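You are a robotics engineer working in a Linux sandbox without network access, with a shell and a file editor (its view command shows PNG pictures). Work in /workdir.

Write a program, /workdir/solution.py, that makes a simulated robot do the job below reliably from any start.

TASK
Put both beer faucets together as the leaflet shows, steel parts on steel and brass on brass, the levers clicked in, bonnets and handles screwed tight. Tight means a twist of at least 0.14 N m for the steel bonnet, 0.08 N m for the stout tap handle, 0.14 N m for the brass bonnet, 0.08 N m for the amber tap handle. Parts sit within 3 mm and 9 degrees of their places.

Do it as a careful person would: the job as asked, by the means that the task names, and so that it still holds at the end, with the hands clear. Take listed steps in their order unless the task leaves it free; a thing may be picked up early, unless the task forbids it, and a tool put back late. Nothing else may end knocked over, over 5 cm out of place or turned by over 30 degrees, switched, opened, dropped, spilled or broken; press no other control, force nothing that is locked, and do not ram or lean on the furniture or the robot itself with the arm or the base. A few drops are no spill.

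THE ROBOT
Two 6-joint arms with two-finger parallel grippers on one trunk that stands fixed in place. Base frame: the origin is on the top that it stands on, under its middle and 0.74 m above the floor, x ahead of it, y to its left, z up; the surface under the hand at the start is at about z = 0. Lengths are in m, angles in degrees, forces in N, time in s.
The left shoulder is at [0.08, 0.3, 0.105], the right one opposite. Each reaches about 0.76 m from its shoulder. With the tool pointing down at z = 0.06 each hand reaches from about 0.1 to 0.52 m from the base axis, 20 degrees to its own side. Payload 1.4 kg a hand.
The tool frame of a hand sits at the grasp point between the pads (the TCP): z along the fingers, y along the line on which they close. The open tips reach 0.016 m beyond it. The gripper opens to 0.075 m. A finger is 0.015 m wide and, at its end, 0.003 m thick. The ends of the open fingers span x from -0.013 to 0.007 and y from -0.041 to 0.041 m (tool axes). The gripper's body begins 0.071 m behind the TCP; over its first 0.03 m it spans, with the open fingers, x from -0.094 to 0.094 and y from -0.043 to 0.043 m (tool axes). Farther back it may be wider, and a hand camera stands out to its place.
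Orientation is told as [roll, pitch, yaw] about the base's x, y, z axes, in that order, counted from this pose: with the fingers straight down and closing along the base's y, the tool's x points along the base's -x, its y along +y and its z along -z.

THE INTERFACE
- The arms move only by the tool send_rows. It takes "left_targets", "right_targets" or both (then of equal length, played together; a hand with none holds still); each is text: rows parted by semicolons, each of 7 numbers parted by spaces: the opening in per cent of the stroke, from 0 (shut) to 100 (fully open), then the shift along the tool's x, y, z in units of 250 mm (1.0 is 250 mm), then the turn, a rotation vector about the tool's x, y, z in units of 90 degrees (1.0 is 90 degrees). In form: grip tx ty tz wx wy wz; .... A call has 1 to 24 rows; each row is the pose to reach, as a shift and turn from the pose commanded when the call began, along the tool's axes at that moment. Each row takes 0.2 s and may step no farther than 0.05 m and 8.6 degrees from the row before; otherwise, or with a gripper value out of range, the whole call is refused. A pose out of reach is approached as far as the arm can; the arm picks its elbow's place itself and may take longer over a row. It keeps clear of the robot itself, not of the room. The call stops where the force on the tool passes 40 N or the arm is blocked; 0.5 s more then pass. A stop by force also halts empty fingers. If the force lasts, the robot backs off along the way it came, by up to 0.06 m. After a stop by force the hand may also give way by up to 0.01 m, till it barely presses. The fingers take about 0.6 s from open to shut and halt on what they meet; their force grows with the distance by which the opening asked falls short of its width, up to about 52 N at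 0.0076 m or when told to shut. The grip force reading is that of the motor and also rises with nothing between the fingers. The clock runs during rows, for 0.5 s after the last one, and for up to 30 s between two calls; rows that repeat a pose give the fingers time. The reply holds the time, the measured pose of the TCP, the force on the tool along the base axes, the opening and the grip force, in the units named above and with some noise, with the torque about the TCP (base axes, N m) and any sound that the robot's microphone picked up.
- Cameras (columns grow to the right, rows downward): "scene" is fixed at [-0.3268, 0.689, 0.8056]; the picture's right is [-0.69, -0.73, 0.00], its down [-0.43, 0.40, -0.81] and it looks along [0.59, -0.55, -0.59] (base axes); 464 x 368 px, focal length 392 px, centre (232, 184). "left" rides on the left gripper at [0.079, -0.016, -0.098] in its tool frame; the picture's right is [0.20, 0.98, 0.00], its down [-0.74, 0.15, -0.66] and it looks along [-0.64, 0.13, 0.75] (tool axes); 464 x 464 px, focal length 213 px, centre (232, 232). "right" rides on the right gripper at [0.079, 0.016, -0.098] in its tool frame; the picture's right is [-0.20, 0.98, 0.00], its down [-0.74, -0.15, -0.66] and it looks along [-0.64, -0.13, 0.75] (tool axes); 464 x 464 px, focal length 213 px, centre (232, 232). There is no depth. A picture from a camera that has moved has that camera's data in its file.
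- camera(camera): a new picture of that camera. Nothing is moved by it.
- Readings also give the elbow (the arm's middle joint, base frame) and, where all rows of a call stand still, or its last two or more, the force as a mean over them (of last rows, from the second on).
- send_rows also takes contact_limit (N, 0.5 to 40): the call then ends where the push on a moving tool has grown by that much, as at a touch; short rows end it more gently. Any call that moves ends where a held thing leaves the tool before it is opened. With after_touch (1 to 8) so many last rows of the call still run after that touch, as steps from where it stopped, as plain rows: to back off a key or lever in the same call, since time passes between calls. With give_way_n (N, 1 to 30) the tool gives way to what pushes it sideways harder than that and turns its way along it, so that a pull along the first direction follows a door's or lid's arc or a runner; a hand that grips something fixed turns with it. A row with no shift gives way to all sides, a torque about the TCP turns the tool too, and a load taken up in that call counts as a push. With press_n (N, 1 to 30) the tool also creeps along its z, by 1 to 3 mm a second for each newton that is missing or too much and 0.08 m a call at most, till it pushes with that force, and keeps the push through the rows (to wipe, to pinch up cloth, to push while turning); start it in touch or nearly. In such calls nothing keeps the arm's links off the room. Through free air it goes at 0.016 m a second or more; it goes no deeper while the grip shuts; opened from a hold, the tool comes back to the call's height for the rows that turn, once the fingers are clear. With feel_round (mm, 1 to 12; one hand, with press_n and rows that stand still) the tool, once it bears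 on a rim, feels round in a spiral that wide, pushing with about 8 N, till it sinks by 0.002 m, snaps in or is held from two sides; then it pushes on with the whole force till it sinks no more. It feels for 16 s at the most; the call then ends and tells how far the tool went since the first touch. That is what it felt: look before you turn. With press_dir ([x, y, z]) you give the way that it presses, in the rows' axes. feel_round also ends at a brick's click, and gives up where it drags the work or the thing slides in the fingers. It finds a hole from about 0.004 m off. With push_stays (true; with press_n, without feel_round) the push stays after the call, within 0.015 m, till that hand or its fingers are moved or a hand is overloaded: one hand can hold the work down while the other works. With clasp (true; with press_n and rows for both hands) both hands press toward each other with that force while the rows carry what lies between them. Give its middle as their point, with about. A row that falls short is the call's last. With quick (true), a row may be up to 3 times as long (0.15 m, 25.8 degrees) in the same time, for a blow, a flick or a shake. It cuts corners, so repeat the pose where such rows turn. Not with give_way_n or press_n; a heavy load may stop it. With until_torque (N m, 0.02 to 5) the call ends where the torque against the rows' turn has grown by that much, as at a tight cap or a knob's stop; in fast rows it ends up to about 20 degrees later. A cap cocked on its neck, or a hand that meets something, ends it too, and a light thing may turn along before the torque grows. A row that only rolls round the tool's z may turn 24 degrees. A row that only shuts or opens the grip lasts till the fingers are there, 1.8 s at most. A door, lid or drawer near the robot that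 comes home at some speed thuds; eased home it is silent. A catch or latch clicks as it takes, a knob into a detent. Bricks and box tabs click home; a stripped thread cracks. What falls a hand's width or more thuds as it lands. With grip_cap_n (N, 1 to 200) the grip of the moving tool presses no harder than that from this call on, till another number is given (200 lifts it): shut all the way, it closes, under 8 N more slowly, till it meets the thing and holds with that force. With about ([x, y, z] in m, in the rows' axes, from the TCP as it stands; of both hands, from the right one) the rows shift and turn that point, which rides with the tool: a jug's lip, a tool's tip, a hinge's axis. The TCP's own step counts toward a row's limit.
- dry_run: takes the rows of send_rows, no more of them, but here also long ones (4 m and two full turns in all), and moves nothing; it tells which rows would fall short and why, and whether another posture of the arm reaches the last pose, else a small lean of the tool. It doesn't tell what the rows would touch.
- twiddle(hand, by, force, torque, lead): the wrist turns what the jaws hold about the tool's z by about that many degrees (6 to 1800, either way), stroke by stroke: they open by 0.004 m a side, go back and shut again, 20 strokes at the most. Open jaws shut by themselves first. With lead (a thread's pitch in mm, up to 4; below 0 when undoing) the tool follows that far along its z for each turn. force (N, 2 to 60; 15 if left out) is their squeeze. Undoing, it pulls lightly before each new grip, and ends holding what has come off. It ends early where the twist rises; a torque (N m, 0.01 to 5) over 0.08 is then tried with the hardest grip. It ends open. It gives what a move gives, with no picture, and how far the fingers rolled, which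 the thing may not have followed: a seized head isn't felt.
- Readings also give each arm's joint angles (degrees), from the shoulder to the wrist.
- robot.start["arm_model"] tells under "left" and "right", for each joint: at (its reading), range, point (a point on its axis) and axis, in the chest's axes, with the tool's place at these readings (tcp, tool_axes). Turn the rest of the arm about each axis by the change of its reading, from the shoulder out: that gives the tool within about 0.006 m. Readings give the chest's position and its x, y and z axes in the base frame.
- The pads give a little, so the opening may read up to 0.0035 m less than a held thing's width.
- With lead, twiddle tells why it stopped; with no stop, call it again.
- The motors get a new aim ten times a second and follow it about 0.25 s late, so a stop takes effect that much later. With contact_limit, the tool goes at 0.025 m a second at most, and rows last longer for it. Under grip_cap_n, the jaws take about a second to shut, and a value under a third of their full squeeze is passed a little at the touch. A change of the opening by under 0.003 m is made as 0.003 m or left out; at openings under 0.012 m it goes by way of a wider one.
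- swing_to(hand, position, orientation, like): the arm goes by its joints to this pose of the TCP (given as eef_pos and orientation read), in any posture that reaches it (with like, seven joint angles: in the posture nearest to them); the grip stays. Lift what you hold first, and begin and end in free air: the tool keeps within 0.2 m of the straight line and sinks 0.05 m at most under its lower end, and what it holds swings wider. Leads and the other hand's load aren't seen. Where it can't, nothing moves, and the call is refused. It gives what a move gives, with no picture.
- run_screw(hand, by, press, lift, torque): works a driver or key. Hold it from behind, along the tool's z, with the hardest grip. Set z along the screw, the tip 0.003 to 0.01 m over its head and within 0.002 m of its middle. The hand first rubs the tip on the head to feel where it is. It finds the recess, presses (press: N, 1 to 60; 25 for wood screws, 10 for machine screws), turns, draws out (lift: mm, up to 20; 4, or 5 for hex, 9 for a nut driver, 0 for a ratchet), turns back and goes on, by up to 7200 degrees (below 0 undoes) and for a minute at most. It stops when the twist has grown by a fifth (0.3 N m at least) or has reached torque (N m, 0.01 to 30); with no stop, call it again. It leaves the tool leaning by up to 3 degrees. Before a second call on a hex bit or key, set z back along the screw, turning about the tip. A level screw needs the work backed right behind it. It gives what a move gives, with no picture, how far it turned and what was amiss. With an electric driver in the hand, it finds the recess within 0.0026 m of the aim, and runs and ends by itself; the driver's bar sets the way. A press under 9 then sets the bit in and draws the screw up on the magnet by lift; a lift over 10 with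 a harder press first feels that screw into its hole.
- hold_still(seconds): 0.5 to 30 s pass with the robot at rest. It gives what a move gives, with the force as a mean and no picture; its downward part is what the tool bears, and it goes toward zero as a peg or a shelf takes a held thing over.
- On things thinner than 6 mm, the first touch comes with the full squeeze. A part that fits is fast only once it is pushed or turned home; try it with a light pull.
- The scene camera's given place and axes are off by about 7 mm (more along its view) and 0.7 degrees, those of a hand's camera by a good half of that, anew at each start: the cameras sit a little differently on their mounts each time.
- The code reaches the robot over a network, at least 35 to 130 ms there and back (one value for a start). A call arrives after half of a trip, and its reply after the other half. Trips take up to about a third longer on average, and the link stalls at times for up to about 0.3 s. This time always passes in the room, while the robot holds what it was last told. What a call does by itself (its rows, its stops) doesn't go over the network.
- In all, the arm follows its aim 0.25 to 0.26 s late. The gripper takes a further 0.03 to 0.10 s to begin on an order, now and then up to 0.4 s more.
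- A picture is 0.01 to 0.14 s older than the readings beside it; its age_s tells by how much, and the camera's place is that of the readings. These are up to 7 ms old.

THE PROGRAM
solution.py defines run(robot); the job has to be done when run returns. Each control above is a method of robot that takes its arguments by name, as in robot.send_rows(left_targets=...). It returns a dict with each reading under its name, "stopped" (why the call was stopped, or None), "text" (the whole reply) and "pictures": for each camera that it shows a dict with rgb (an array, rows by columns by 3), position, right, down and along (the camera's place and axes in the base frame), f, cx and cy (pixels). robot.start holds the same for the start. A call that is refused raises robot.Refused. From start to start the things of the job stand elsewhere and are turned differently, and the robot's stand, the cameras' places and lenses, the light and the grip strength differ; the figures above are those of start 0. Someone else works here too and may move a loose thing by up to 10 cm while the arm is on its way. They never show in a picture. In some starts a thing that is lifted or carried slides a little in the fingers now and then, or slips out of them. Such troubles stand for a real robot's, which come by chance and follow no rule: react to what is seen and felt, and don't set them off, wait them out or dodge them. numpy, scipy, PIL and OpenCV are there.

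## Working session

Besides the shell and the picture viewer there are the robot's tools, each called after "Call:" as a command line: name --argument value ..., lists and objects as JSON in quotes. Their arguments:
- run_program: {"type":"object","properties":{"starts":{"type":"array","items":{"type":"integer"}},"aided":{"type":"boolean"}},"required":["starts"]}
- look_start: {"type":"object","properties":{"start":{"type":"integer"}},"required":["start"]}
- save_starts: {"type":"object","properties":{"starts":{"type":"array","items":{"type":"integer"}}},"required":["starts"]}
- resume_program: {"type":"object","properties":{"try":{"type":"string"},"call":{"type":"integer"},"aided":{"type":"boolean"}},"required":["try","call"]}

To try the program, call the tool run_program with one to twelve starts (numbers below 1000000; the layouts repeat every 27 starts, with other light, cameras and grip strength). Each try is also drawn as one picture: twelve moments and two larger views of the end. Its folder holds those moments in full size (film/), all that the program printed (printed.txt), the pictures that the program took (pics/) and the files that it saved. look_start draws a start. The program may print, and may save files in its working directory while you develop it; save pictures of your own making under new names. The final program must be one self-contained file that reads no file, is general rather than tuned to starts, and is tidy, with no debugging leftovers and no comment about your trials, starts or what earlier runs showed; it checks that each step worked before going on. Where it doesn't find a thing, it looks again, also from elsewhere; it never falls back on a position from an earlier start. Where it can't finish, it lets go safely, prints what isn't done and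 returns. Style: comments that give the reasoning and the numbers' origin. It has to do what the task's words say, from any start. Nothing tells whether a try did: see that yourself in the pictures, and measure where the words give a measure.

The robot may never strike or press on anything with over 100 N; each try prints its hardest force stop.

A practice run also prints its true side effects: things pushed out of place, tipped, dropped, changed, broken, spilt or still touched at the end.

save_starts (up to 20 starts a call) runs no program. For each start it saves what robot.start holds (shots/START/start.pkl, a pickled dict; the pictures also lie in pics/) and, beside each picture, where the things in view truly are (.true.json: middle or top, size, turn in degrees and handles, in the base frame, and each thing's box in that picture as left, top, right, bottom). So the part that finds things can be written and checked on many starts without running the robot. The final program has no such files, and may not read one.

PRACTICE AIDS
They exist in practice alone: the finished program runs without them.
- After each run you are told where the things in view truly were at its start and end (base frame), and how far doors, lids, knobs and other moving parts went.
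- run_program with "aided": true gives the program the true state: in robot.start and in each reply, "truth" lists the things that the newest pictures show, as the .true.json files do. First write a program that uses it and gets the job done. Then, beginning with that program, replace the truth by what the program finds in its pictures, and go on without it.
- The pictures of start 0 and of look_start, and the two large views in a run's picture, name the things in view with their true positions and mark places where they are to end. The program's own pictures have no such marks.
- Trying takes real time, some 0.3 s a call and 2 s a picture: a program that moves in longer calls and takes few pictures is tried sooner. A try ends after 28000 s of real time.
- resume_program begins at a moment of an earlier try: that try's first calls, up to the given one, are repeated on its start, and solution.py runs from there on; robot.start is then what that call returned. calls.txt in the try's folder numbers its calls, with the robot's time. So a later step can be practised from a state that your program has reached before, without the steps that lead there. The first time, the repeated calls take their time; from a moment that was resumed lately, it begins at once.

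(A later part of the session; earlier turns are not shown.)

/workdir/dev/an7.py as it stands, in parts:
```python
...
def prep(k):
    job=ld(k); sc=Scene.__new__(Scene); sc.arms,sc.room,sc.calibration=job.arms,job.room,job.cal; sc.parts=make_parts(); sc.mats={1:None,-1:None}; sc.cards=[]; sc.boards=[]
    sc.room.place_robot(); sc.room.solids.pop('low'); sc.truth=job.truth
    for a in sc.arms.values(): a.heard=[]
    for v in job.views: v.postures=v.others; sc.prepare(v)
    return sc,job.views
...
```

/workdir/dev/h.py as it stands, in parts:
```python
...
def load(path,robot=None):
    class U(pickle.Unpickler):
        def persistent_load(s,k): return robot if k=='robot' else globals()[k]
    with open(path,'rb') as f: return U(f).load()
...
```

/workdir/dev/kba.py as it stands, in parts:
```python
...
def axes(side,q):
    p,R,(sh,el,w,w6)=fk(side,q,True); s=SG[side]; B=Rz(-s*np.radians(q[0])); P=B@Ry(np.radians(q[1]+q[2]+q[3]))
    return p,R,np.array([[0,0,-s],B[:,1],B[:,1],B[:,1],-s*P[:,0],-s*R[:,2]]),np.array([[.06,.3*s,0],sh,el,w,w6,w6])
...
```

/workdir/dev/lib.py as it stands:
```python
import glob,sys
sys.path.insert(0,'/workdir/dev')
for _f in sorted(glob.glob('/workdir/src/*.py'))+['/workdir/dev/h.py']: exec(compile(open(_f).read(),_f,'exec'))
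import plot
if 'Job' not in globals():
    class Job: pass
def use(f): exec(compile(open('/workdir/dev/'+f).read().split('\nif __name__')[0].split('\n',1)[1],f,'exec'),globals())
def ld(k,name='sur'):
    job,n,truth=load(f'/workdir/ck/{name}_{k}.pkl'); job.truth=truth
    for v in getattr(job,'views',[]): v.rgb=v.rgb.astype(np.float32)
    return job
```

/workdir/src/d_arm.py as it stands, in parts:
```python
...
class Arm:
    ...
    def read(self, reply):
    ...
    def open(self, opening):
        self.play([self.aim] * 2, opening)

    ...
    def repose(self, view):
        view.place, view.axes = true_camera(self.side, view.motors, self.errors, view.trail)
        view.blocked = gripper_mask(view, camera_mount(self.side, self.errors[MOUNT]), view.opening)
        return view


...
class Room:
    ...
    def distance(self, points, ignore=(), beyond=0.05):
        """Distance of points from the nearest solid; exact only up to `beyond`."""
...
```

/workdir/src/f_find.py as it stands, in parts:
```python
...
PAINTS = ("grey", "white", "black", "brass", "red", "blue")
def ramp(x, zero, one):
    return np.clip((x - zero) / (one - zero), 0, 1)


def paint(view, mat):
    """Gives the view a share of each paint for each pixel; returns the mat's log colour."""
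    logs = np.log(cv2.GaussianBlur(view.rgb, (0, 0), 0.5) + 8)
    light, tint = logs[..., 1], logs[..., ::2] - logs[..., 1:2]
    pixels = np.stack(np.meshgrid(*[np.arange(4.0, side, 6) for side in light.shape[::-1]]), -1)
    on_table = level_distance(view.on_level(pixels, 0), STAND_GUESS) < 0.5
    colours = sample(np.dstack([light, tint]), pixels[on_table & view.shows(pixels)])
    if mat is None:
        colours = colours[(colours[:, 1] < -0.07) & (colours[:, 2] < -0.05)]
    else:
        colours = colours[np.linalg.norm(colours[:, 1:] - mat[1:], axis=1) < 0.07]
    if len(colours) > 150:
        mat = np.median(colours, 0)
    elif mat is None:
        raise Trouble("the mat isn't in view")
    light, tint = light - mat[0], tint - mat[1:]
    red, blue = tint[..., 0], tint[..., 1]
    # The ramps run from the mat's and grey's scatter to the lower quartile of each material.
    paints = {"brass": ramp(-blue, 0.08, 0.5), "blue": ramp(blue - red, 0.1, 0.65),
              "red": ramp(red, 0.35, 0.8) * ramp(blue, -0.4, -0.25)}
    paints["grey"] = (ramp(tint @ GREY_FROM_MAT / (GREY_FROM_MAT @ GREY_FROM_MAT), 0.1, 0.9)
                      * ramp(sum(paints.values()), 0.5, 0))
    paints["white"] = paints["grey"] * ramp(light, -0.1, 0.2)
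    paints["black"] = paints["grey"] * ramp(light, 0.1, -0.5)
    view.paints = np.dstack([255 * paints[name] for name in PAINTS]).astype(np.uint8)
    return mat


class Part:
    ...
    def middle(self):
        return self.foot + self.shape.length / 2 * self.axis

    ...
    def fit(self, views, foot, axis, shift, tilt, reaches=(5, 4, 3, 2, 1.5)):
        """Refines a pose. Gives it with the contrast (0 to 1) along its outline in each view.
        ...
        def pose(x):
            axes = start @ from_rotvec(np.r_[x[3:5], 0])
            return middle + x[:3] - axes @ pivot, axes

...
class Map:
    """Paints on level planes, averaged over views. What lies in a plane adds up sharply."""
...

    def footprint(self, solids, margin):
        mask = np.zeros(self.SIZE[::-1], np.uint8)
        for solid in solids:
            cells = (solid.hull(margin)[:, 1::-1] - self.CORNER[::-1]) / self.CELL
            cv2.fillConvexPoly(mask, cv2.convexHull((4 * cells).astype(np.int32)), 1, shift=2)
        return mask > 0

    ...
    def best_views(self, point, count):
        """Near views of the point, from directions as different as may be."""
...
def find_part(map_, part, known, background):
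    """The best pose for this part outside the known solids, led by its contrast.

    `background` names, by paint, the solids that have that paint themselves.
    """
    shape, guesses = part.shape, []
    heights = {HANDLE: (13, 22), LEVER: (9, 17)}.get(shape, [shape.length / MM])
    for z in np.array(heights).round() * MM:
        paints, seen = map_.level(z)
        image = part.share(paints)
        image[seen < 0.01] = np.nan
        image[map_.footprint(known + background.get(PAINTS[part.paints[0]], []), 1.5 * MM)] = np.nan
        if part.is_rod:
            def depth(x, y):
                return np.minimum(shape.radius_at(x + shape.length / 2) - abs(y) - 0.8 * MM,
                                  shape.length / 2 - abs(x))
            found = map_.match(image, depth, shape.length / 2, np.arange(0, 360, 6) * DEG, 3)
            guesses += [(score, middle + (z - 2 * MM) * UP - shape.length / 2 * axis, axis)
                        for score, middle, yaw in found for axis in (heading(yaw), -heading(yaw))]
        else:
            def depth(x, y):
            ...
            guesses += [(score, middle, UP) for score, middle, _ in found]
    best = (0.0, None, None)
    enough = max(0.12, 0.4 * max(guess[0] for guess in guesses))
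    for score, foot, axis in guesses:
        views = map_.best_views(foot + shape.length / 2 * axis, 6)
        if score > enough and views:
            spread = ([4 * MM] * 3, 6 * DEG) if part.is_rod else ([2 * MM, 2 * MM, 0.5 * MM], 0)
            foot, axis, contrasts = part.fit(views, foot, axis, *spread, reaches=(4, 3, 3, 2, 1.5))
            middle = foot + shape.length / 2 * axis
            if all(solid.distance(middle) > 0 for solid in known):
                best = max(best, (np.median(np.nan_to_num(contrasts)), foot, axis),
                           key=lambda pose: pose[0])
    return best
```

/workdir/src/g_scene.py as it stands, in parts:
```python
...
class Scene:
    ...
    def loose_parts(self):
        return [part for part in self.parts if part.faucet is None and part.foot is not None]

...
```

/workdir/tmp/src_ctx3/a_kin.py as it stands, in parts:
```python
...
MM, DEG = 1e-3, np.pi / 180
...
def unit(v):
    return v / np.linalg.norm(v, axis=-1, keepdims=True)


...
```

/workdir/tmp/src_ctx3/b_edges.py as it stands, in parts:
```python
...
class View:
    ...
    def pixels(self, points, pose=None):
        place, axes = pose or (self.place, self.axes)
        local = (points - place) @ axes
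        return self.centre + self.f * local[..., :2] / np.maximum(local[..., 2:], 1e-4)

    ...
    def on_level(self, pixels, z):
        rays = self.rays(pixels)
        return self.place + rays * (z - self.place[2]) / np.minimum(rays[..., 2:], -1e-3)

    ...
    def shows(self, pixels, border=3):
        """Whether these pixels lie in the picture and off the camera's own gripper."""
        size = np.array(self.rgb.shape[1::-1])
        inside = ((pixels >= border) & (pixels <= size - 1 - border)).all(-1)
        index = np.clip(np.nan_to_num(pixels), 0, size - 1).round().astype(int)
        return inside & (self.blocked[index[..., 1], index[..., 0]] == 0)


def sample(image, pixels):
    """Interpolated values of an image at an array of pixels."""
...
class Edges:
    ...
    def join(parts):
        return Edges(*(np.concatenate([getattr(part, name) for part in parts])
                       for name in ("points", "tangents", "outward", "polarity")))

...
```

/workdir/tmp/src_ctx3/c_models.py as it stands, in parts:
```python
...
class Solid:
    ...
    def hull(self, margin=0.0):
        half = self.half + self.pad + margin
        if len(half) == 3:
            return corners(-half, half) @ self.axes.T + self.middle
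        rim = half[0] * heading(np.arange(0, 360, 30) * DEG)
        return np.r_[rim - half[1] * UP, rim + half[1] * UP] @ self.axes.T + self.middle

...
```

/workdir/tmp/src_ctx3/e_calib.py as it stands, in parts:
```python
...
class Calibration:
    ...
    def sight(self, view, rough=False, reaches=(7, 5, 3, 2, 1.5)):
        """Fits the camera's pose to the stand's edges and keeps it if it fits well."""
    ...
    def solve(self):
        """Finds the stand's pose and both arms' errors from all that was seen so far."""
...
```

View /workdir/tmp/m.png

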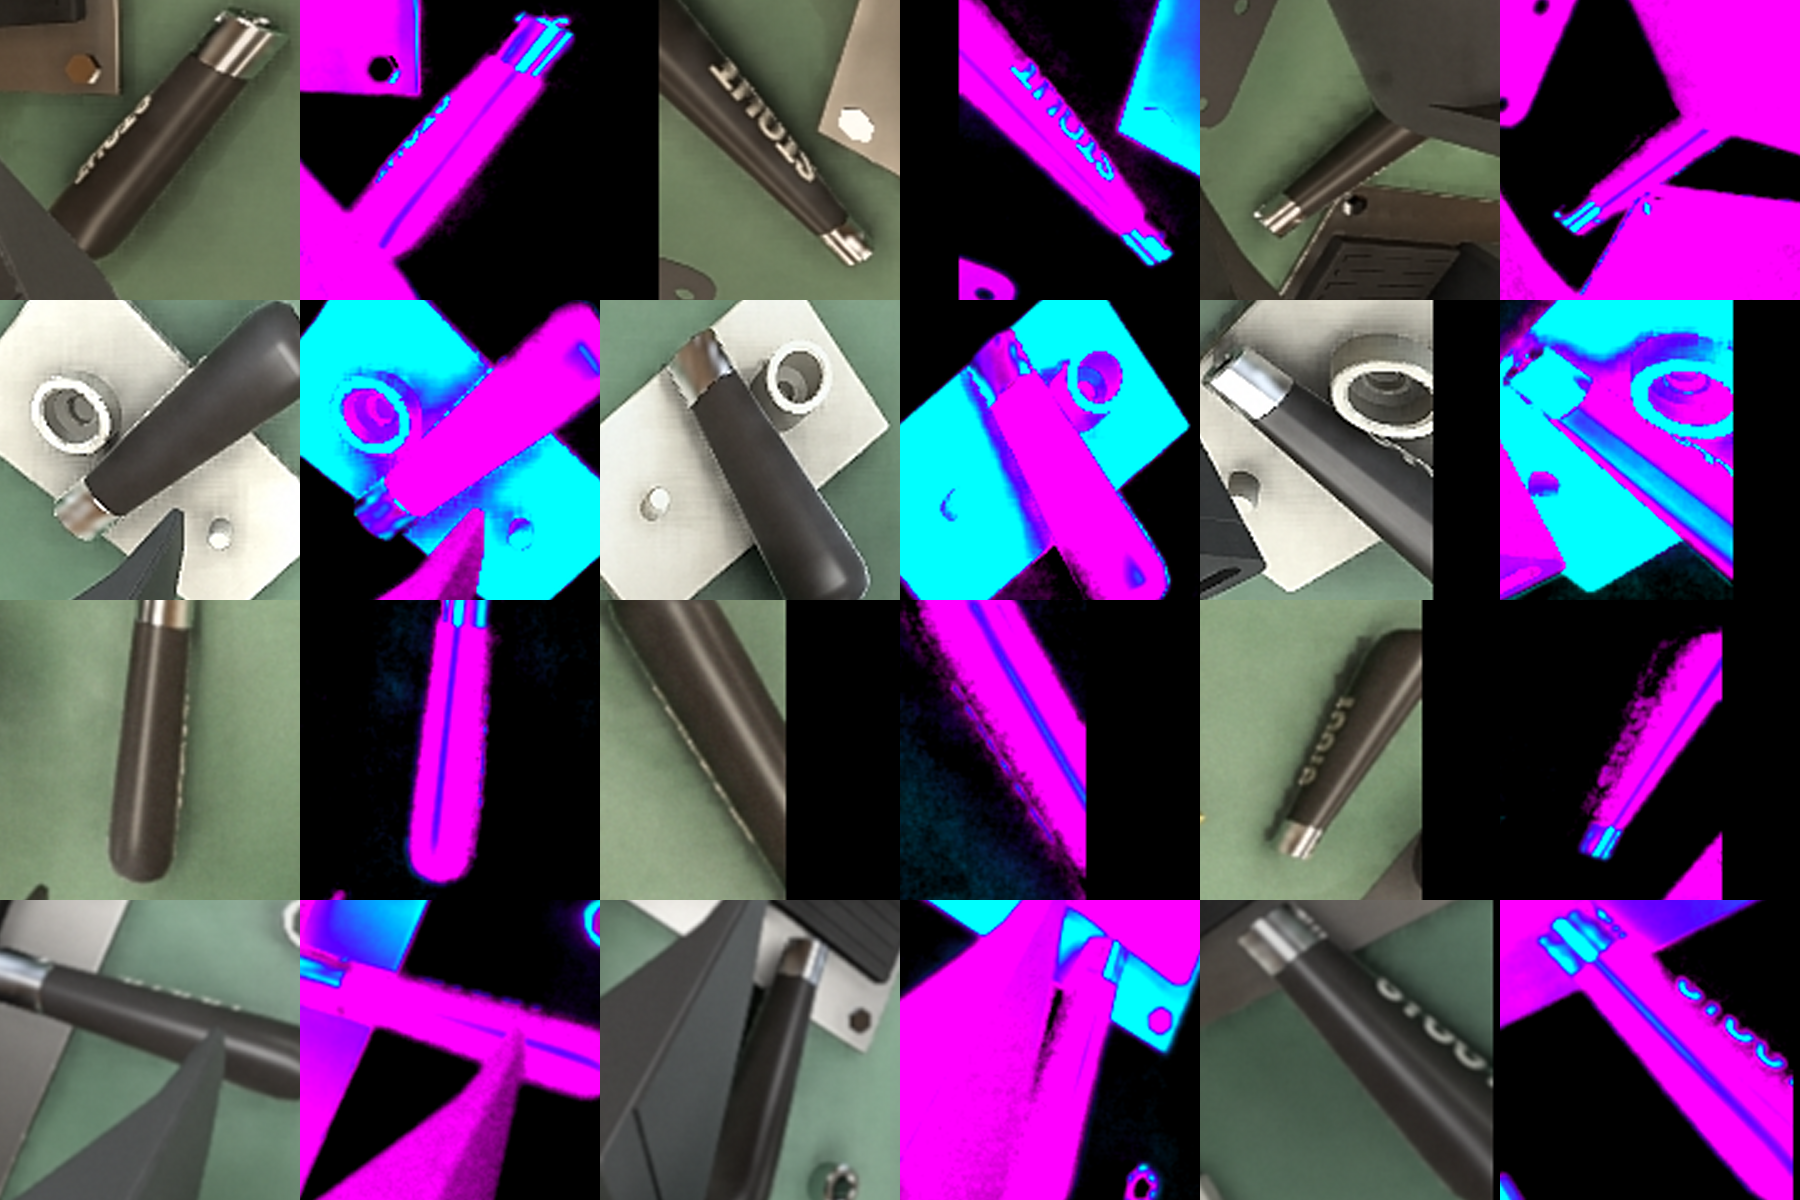

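```bash
cd /workdir && python3 - <<'EOF'
s=open('src/f_find.py').read()
s=s.replace('ramp(light, 0.1, -0.5)','ramp(light, -0.05, -0.7)')
s=s.replace('''    shape, guesses = part.shape, []
''','''    shape, guesses = part.shape, []
    alike = map_.footprint(background.get(PAINTS[part.paints[0]], []), 1.5 * MM)
''')
s=s.replace('''        image[seen < 0.01] = np.nan
        image[map_.footprint(known + background.get(PAINTS[part.paints[0]], []), 1.5 * MM)] = np.nan
''','''        image[(seen < 0.01) | alike | map_.footprint(known, 1.5 * MM)] = np.nan
''')
s=s.replace('''            middle = foot + shape.length / 2 * axis
            if all(solid.distance(middle) > 0 for solid in known):
                best = max(best, (np.median(np.nan_to_num(contrasts)), foot, axis),
                           key=lambda pose: pose[0])
''','''            spine = foot + np.linspace(0, shape.length, 9)[:, None] * axis
            if all(solid.distance(spine[4]) > 0 for solid in known):
                # An outline that a fixture of the same paint could lend it counts half.
                lent = sample(alike.astype(np.float32), map_.cells(spine)).mean()
                contrast = np.median(np.nan_to_num(contrasts)) * (1 - lent**2 / 2)
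                best = max(best, (contrast, foot, axis), key=lambda pose: pose[0])
''')
s=s.replace('''    def footprint(self, solids, margin):''','''    def cells(self, points):
        return (points[:, 1::-1] - self.CORNER[::-1]) / self.CELL

    def footprint(self, solids, margin):''')
s=s.replace("cells = (solid.hull(margin)[:, 1::-1] - self.CORNER[::-1]) / self.CELL","cells = self.cells(solid.hull(margin))")
open('src/f_find.py','w').write(s)
EOF
(python3 dev/an7.py 0 1 2 3 5 6 > tmp/o1.txt 2>&1 &  python3 dev/an7.py 8 9 10 11 12 13 > tmp/o2.txt 2>&1; wait); cat tmp/o1.txt tmp/o2.txt
```

```text
== 0 2 6 45s q [0.71 0.27 0.58 0.59 0.64 0.65 0.64 0.66 0.58 0.61 0.55 0.87]
  stout handle  [ 0.6  1.8 -0.5] tilt 6.3 [173. 204.  11.]
== 1 2 6 45s q [0.74 0.37 0.56 0.76 0.55 0.69 0.52 0.73 0.8  0.65 0.57 0.87]
== 2 2 6 45s q [0.74 0.53 0.54 0.76 0.64 0.69 0.57 0.86 0.45 0.62 0.46 0.82]
== 3 2 6 42s q [0.67 0.44 0.66 0.75 0.52 0.62 0.17 0.87 0.83 0.6  0.56 0.82]
   second cup MISSING None
== 5 2 6 44s q [0.76 0.52 0.5  0.67 0.62 0.63 0.62 0.82 0.76 0.53 0.51 0.86]
== 6 3 6 43s q [0.9  0.58 0.49 0.84 0.53 0.71 0.58 0.7  0.79 0.58 0.5  0.88]
== 8 2 6 43s q [0.73 0.55 0.57 0.78 0.58 0.59 0.58 0.79 0.45 0.57 0.55 0.81]
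== 9 2 6 43s q [0.77 0.57 0.56 0.75 0.63 0.64 0.61 0.81 0.79 0.61 0.38 0.86]
== 10 2 6 45s q [0.81 0.4  0.6  0.79 0.45 0.64 0.49 0.7  0.77 0.51 0.36 0.88]
== 11 2 6 44s q [0.9  0.52 0.66 0.81 0.55 0.62 0.59 0.78 0.78 0.51 0.43 0.8 ]
  steel collar  [-0.8 -2.3  2.4] tilt 0.0 [192. 220.   9.]
== 12 2 6 42s q [0.71 0.46 0.58 0.48 0.5  0.66 0.62 0.87 0.77 0.57 0.53 0.88]
== 13 2 6 43s q [0.83 0.43 0.53 0.7  0.51 0.65 0.59 0.82 0.74 0.59 0.53 0.69]
  brass lever   [ 0.1  0.7 -2.2] tilt 0.1 [118.  26.   5.]
```

```bash
cd /workdir && cat > dev/an9.py <<'EOF'
exec(open('/workdir/dev/lib.py').read()); use('an7.py')
def variants(v,mat):
    logs=np.log(cv2.GaussianBlur(v.rgb,(0,0),0.5)+8); light=logs[...,1]-mat[0]; grey=v.paints[...,0]/255; col=ramp(v.paints[...,3:].sum(-1)/255,0.5,0)
    b=grey*ramp(light,-0.05,-0.7); d=ramp(light,-0.2,-0.8)*col
    return [b,0.6*b+0.4*grey,d*(0.4+0.6*grey),0.7*d+0.3*grey,d]
_p=paint
def paint(v,mat): v.mat=_p(v,mat); return v.mat
for k in sys.argv[1:]:
    _,views=prep(k); sc,_,truth=load(f'/workdir/ck/sc_{k}.pkl'); m=Map(views); p=sc.parts[1]; V=m.best_views(p.middle(),6); A=[variants(v,v.mat) for v in V]; out=[]
    t=truth['stout tap handle'][0]
    for j in range(5):
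        for v,a in zip(V,A): v.paints[...,2]=255*a[j]
        r=[]
        for s in (1,-1):
            ax=unit(p.axis*[s,s,1]); f,a,c=p.fit(V,p.middle()-0.052*ax,ax,[4*MM]*3,6*DEG,(4,3,3,2,1.5)); r.append('%.2f(%.0f)'%(np.nanmedian(c),np.arccos(a[2])/DEG-t['tilt']))
        out.append('/'.join(r))
    print(k,*out,np.isnan(c).sum(),sep='   ')
EOF
(python3 dev/an9.py 0 1 2 3 5 6 > tmp/o1.txt 2>&1 &  python3 dev/an9.py 8 9 10 11 12 13 > tmp/o2.txt 2>&1; wait); cat tmp/o1.txt tmp/o2.txt
```

```text
0   0.30(6)/0.20(8)   0.31(7)/0.20(5)   0.37(4)/0.20(10)   0.36(3)/0.16(10)   0.25(3)/0.21(10)   0
1   0.37(2)/0.12(2)   0.44(2)/0.15(4)   0.28(2)/0.09(2)   0.30(2)/0.15(1)   0.20(2)/0.04(1)   0
2   0.54(0)/0.29(8)   0.54(1)/0.25(1)   0.47(1)/0.20(4)   0.47(1)/0.22(4)   0.45(1)/0.20(4)   0
3   0.44(1)/0.17(4)   0.48(1)/0.17(0)   0.34(1)/0.17(10)   0.30(1)/0.18(5)   0.22(1)/0.14(10)   0
5   0.52(1)/0.30(6)   0.44(1)/0.23(7)   0.47(1)/0.28(7)   0.36(1)/0.22(7)   0.40(1)/0.27(8)   0
6   0.58(0)/0.31(8)   0.57(0)/0.27(8)   0.49(-0)/0.31(5)   0.41(1)/0.23(7)   0.35(0)/0.31(13)   0
8   0.53(0)/0.18(5)   0.51(1)/0.21(5)   0.47(0)/0.16(2)   0.41(2)/0.18(2)   0.39(1)/0.16(2)   0
9   0.57(-1)/0.26(5)   0.55(1)/0.27(5)   0.51(-1)/0.24(5)   0.49(1)/0.21(4)   0.41(-1)/0.22(4)   0
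10   0.39(-2)/0.26(2)   0.33(-2)/0.20(4)   0.37(-2)/0.20(-1)   0.30(-1)/0.18(2)   0.37(-1)/0.24(0)   0
11   0.52(-1)/0.25(2)   0.58(-0)/0.30(2)   0.44(1)/0.16(10)   0.47(2)/0.36(9)   0.38(1)/0.34(8)   0
12   0.47(-3)/0.30(9)   0.42(-3)/0.30(9)   0.45(-0)/0.25(9)   0.49(-0)/0.26(8)   0.56(-0)/0.31(8)   0
13   0.40(-1)/0.29(6)   0.38(-1)/0.26(6)   0.43(0)/0.22(13)   0.42(-0)/0.22(14)   0.49(-0)/0.24(9)   0
```

```bash
cd /workdir && cat > dev/an10.py <<'EOF'
exec(open('/workdir/dev/lib.py').read()); use('an7.py')
def marks(sc,views):
    out=[]
    for p in sc.loose_parts():
        if p.is_rod: continue
        for v in views:
            d=np.linalg.norm(p.middle()-v.place)
            if d>0.38 or not v.shows(v.pixels(p.middle()),12) or (p.middle()-v.place)@v.axes[:,2]<0.02 or (v.place-p.middle())[2]<0.5*d: continue
            f,a,c=p.fit([v],p.foot,p.axis,[4*MM,4*MM,0.01*MM],0,(6,4,3,2,1.5))
            if c[0]>0.35: out.append((p,v,v.pixels(f+p.middle()-p.foot),f-p.foot))
    return out
for k in sys.argv[1:]:
    s0,views=prep(k); sc,_,truth=load(f'/workdir/ck/sc_{k}.pkl'); sc.arms=s0.arms; cal=s0.calibration
    M=marks(sc,views)
    def report(tag):
        R=[];Z=[]
        for p in sc.loose_parts():
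            P=np.array([v.on_level(px,p.shape.length/2) for q,v,px,_ in M if q is p])
            if len(P)>1: R+=list(np.linalg.norm(P-np.median(P,0),axis=1))
        R=np.array(R)/MM; print(k,tag,len(R),'median %.2f p90 %.2f max %.2f'%(np.median(R),np.percentile(R,90),R.max()))
    report('before'); n=len(cal.sightings); old={id(s[0]) for s in cal.sightings}
    for v in views:
        if id(v) not in old: cal.sight(v,False,(4,3,2,1.5))
    cal.solve()
    for v in views: sc.arms[v.side].repose(v)
    report('stand +%d'%(len(cal.sightings)-n))
EOF
(python3 dev/an10.py 0 1 2 3 5 6 > tmp/o1.txt 2>&1 &  python3 dev/an10.py 8 9 10 11 12 13 > tmp/o2.txt 2>&1; wait); cat tmp/o1.txt tmp/o2.txt
```

```text
0 before 63 median 1.04 p90 2.65 max 9.45
0 stand +2 63 median 1.00 p90 2.61 max 9.41
1 before 55 median 0.86 p90 2.04 max 4.75
1 stand +5 55 median 0.84 p90 1.91 max 3.66
2 before 51 median 0.89 p90 2.06 max 5.27
2 stand +1 51 median 0.95 p90 2.01 max 5.27
3 before 40 median 0.82 p90 2.27 max 6.72
3 stand +0 40 median 0.82 p90 2.27 max 6.72
5 before 61 median 1.02 p90 1.96 max 3.76
5 stand +3 61 median 0.89 p90 1.95 max 3.63
6 before 57 median 1.17 p90 2.10 max 6.24
6 stand +2 57 median 1.23 p90 2.02 max 5.96
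8 before 62 median 1.04 p90 1.93 max 4.95
8 stand +2 62 median 1.06 p90 1.98 max 4.87
9 before 61 median 1.05 p90 2.32 max 3.43
9 stand +1 61 median 0.91 p90 2.32 max 3.43
10 before 55 median 1.24 p90 2.36 max 8.07
10 stand +2 55 median 1.18 p90 2.42 max 7.38
11 before 61 median 0.82 p90 1.99 max 4.09
11 stand +1 61 median 0.84 p90 1.88 max 4.60
12 before 58 median 0.92 p90 1.79 max 3.37
12 stand +3 58 median 0.87 p90 1.88 max 3.28
13 before 50 median 1.16 p90 2.38 max 3.85
13 stand +4 50 median 1.04 p90 2.07 max 3.97
```

```bash
cd /workdir && ls runs/022_start1 | head; cat runs/022_start1/printed.txt | tail -15; tail -5 runs/022_start1/calls.txt | cut -c1-300
```

```text
after.png
after2.png
calls.txt
film
film.png
pics
printed.txt
solution.py
top.png
top -67.5 5.826887727484455 14.861647298371272 [66.58 29.84 53.59 73.14 88.86  1.77]
[([0.235, -0.11, 0.149], 1, 118.0)] []
(array([ 0.2 ,  0.74, -1.03]), 3)
(7.7, 39.0)
CK top 022_start1 call 151 t 232.9
3 None [ 0.2   0.31 -3.53] [-1.8  4.  -0.5] {'head pan, tilt': [-4.7, 59.1]}
6 None [ 0.27  0.24 -4.92] [ 1.2 -1.3  5. ] {'head pan, tilt': [-4.7, 59.1]}
9 None [ 0.25  0.6  -6.51] [ 0.7 -3.4  8.2] {'head pan, tilt': [-4.7, 59.1]}
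12 None [ 0.23  0.86 -7.68] [ 1.1 -3.8 12. ] {'head pan, tilt': [-4.7, 59.1]}
15 None [ 0.12  1.26 -8.96] [-0.4 -2.2 12.7] {'head pan, tilt': [-4.7, 59.1]}
18 None [  0.2    1.45 -16.8 ] [-0.9 -2.6 13.2] {'head pan, tilt': [-4.7, 59.1], 'heard': 'snap'}
[([0.235, -0.11, 0.136], 1, 118.0)]
(25.7, 0.0) {'head pan, tilt': [-4.7, 59.1]}
[([0.235, -0.11, 0.136], 1, 118.0)]
CK lever 022_start1 call 162 t 247.1
158 241.8 s camera
159 243.0 s send_rows
160 244.2 s send_rows
161 247.1 s send_rows
162 247.2 s camera
```

```bash
cd /workdir && tail -18 runs/022_start1/solution.py; tail -22 runs/021_start1/solution.py
```

```text
def run(robot):
    job=restore(robot,'hover'); arm=job.arms[1]
    N=neck(job,-1); t,A=arm.pose(); A,T,F,c=place_axes(job,arm,N+0.002*UP); T=T-0.002*UP
    line(arm,T-0.018*UP,A,2*MM); print('in',(held_pose(arm)[0]-N)/MM,arm.force,sound(arm))
    arm.play([arm.motors]*2); print(grip(arm,0.026),sound(arm)); arm.load=arm.load[:0]; t,a=arm.pose(); line(arm,t-0.04*A[:,2],A); v=arm.look(); print(tr(job,'brass lever',N))
    (pl,B),f=fit_shape(LEVER,[v],N-0.0155*UP,np.eye(3),[1*MM,1*MM,3*MM,3*DEG,3*DEG]); print((pl-N)/MM,B[:,2],f.share); overlay(v,LEVER,pl,B,'after',80,3)
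    job.room.solids['lv']=[Solid.rod(N,N+0.047*UP,0.006)]
    top=N+0.045*UP
    A,T,F,c=choose(job,arm,lambda A:top-0.006*UP-A@np.array([0,0,0.008]),[22],0.024); print('top',F/DEG,c/MM,joint_room(arm.motors_for(T,A))/DEG,arm.motors_for(T,A)/DEG)
    job.room.travel(arm,arm.motors_for(T+0.025*UP,A),0.024); v=arm.look(); overlay(v,LEVER,pl,B,'top',80,3); print(tr(job,'brass lever',N),tr(job,'lever seat',N))
    line(arm,T,A); print(settle(arm,T,A)); print(grip(arm,0,40)); checkpoint(job,'top')
    g=arm.motors.copy(); last=0; p0=arm.pose()[0]
    for F in(3,6,9,12,15,18,22,26,30):
        s=arm.play([push_aim(arm,g,-f*UP,np.array([0,0,0.008])) for f in np.linspace(last,F,4)]); last=F; print(F,s,(arm.pose()[0]-p0)/MM,arm.force,sound(arm))
        if s or arm.pose()[0][2]-p0[2]<-0.012: break
    arm.look(); print(tr(job,'brass lever',N))
    arm.follow([arm.motors]); print(grip(arm,0.026),sound(arm)); line(arm,T+0.025*UP,A); v=arm.look(); overlay(v,LEVER,N-0.0254*UP,np.eye(3),'after2',80,3); print(tr(job,'brass lever',N))
    checkpoint(job,'lever')
    line(arm,T+0.04*UP,A); v=arm.look(); overlay(v,shape,*held_pose(arm),f'{key}_held',120,2); print('width',arm.width/MM,'hold',foot/MM,arm.lean)
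def put_seat(job,arm,side):
    N=neck(job,side); A,T,F,c=place_axes(job,arm,N); print('place',F/DEG,c/MM)
    job.room.travel(arm,arm.motors_for(T+0.025*UP,A)); line(arm,T+0.004*UP,A); print(settle(arm,T+0.004*UP,A,0.5*MM))
    line(arm,T-0.002*UP,A,1.5*MM); g=arm.motors_for(T-0.003*UP,A)
    arm.play(push_aim(arm,g,-2*UP,arm.hold[0])+SMALL); print('seat in',(held_pose(arm)[0]-N)/MM,arm.force)
    arm.play([arm.motors]*2); grip(arm,0.026); line(arm,T+0.03*UP,A); arm.look(); print(tr(job,'lever seat',N))
def run(robot):
    job=restore(robot,'cal'); truth_solids(job); arm=job.arms[1]
    pick_ring(job,arm,'lever seat0',SEAT,np.array([0.422,0.173,0]),22,4.2*MM); put_seat(job,arm,-1); checkpoint(job,'seat')
    pick_rod(job,arm,'brass lever0',LEVER,np.array([0.2135,0.135,0.006]),unit(np.array([1,0,-.08])),[62,66,70,80,90],42*MM,3.8*MM)
    N=neck(job,-1); A,T,F,c=place_axes(job,arm,N+0.002*UP); T=T-0.002*UP; print('place',F/DEG,c/MM)
    job.room.travel(arm,arm.motors_for(T+0.025*UP,A)); line(arm,T+0.004*UP,A); print(settle(arm,T+0.004*UP,A,0.5*MM))
    overlay(arm.look(),LEVER,*held_pose(arm),'hover',80,3); checkpoint(job,'hover')
    line(arm,T-0.022*UP,A,2*MM); print('in',(held_pose(arm)[0]-N)/MM,arm.force,sound(arm))
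    g=arm.motors_for(T-0.025*UP,A); last=0
    for F in(1,3,6,9,12,16,20):
        s=arm.play([push_aim(arm,g,-f*UP,arm.hold[0]) for f in np.linspace(last,F,4)]); last=F; p,a=held_pose(arm); print(F,s,(p-N)/MM,a[:,2],arm.force,sound(arm))
        if F in(1,20): overlay(arm.look(),LEVER,*held_pose(arm),'in%d'%F,80,3); print(tr(job,'brass lever',N))
    arm.play([push_aim(arm,g,-f*UP,arm.hold[0]) for f in np.linspace(last,0,8)])
    arm.play([arm.motors]*2); print(grip(arm,0.026),sound(arm)); arm.load=arm.load[:0]; line(arm,T-0.025*UP-0.04*A[:,2],A); v=arm.look(); overlay(v,LEVER,N-0.0254*UP,np.eye(3),'after',80,3); print(tr(job,'brass lever',N))
    checkpoint(job,'lever')
```

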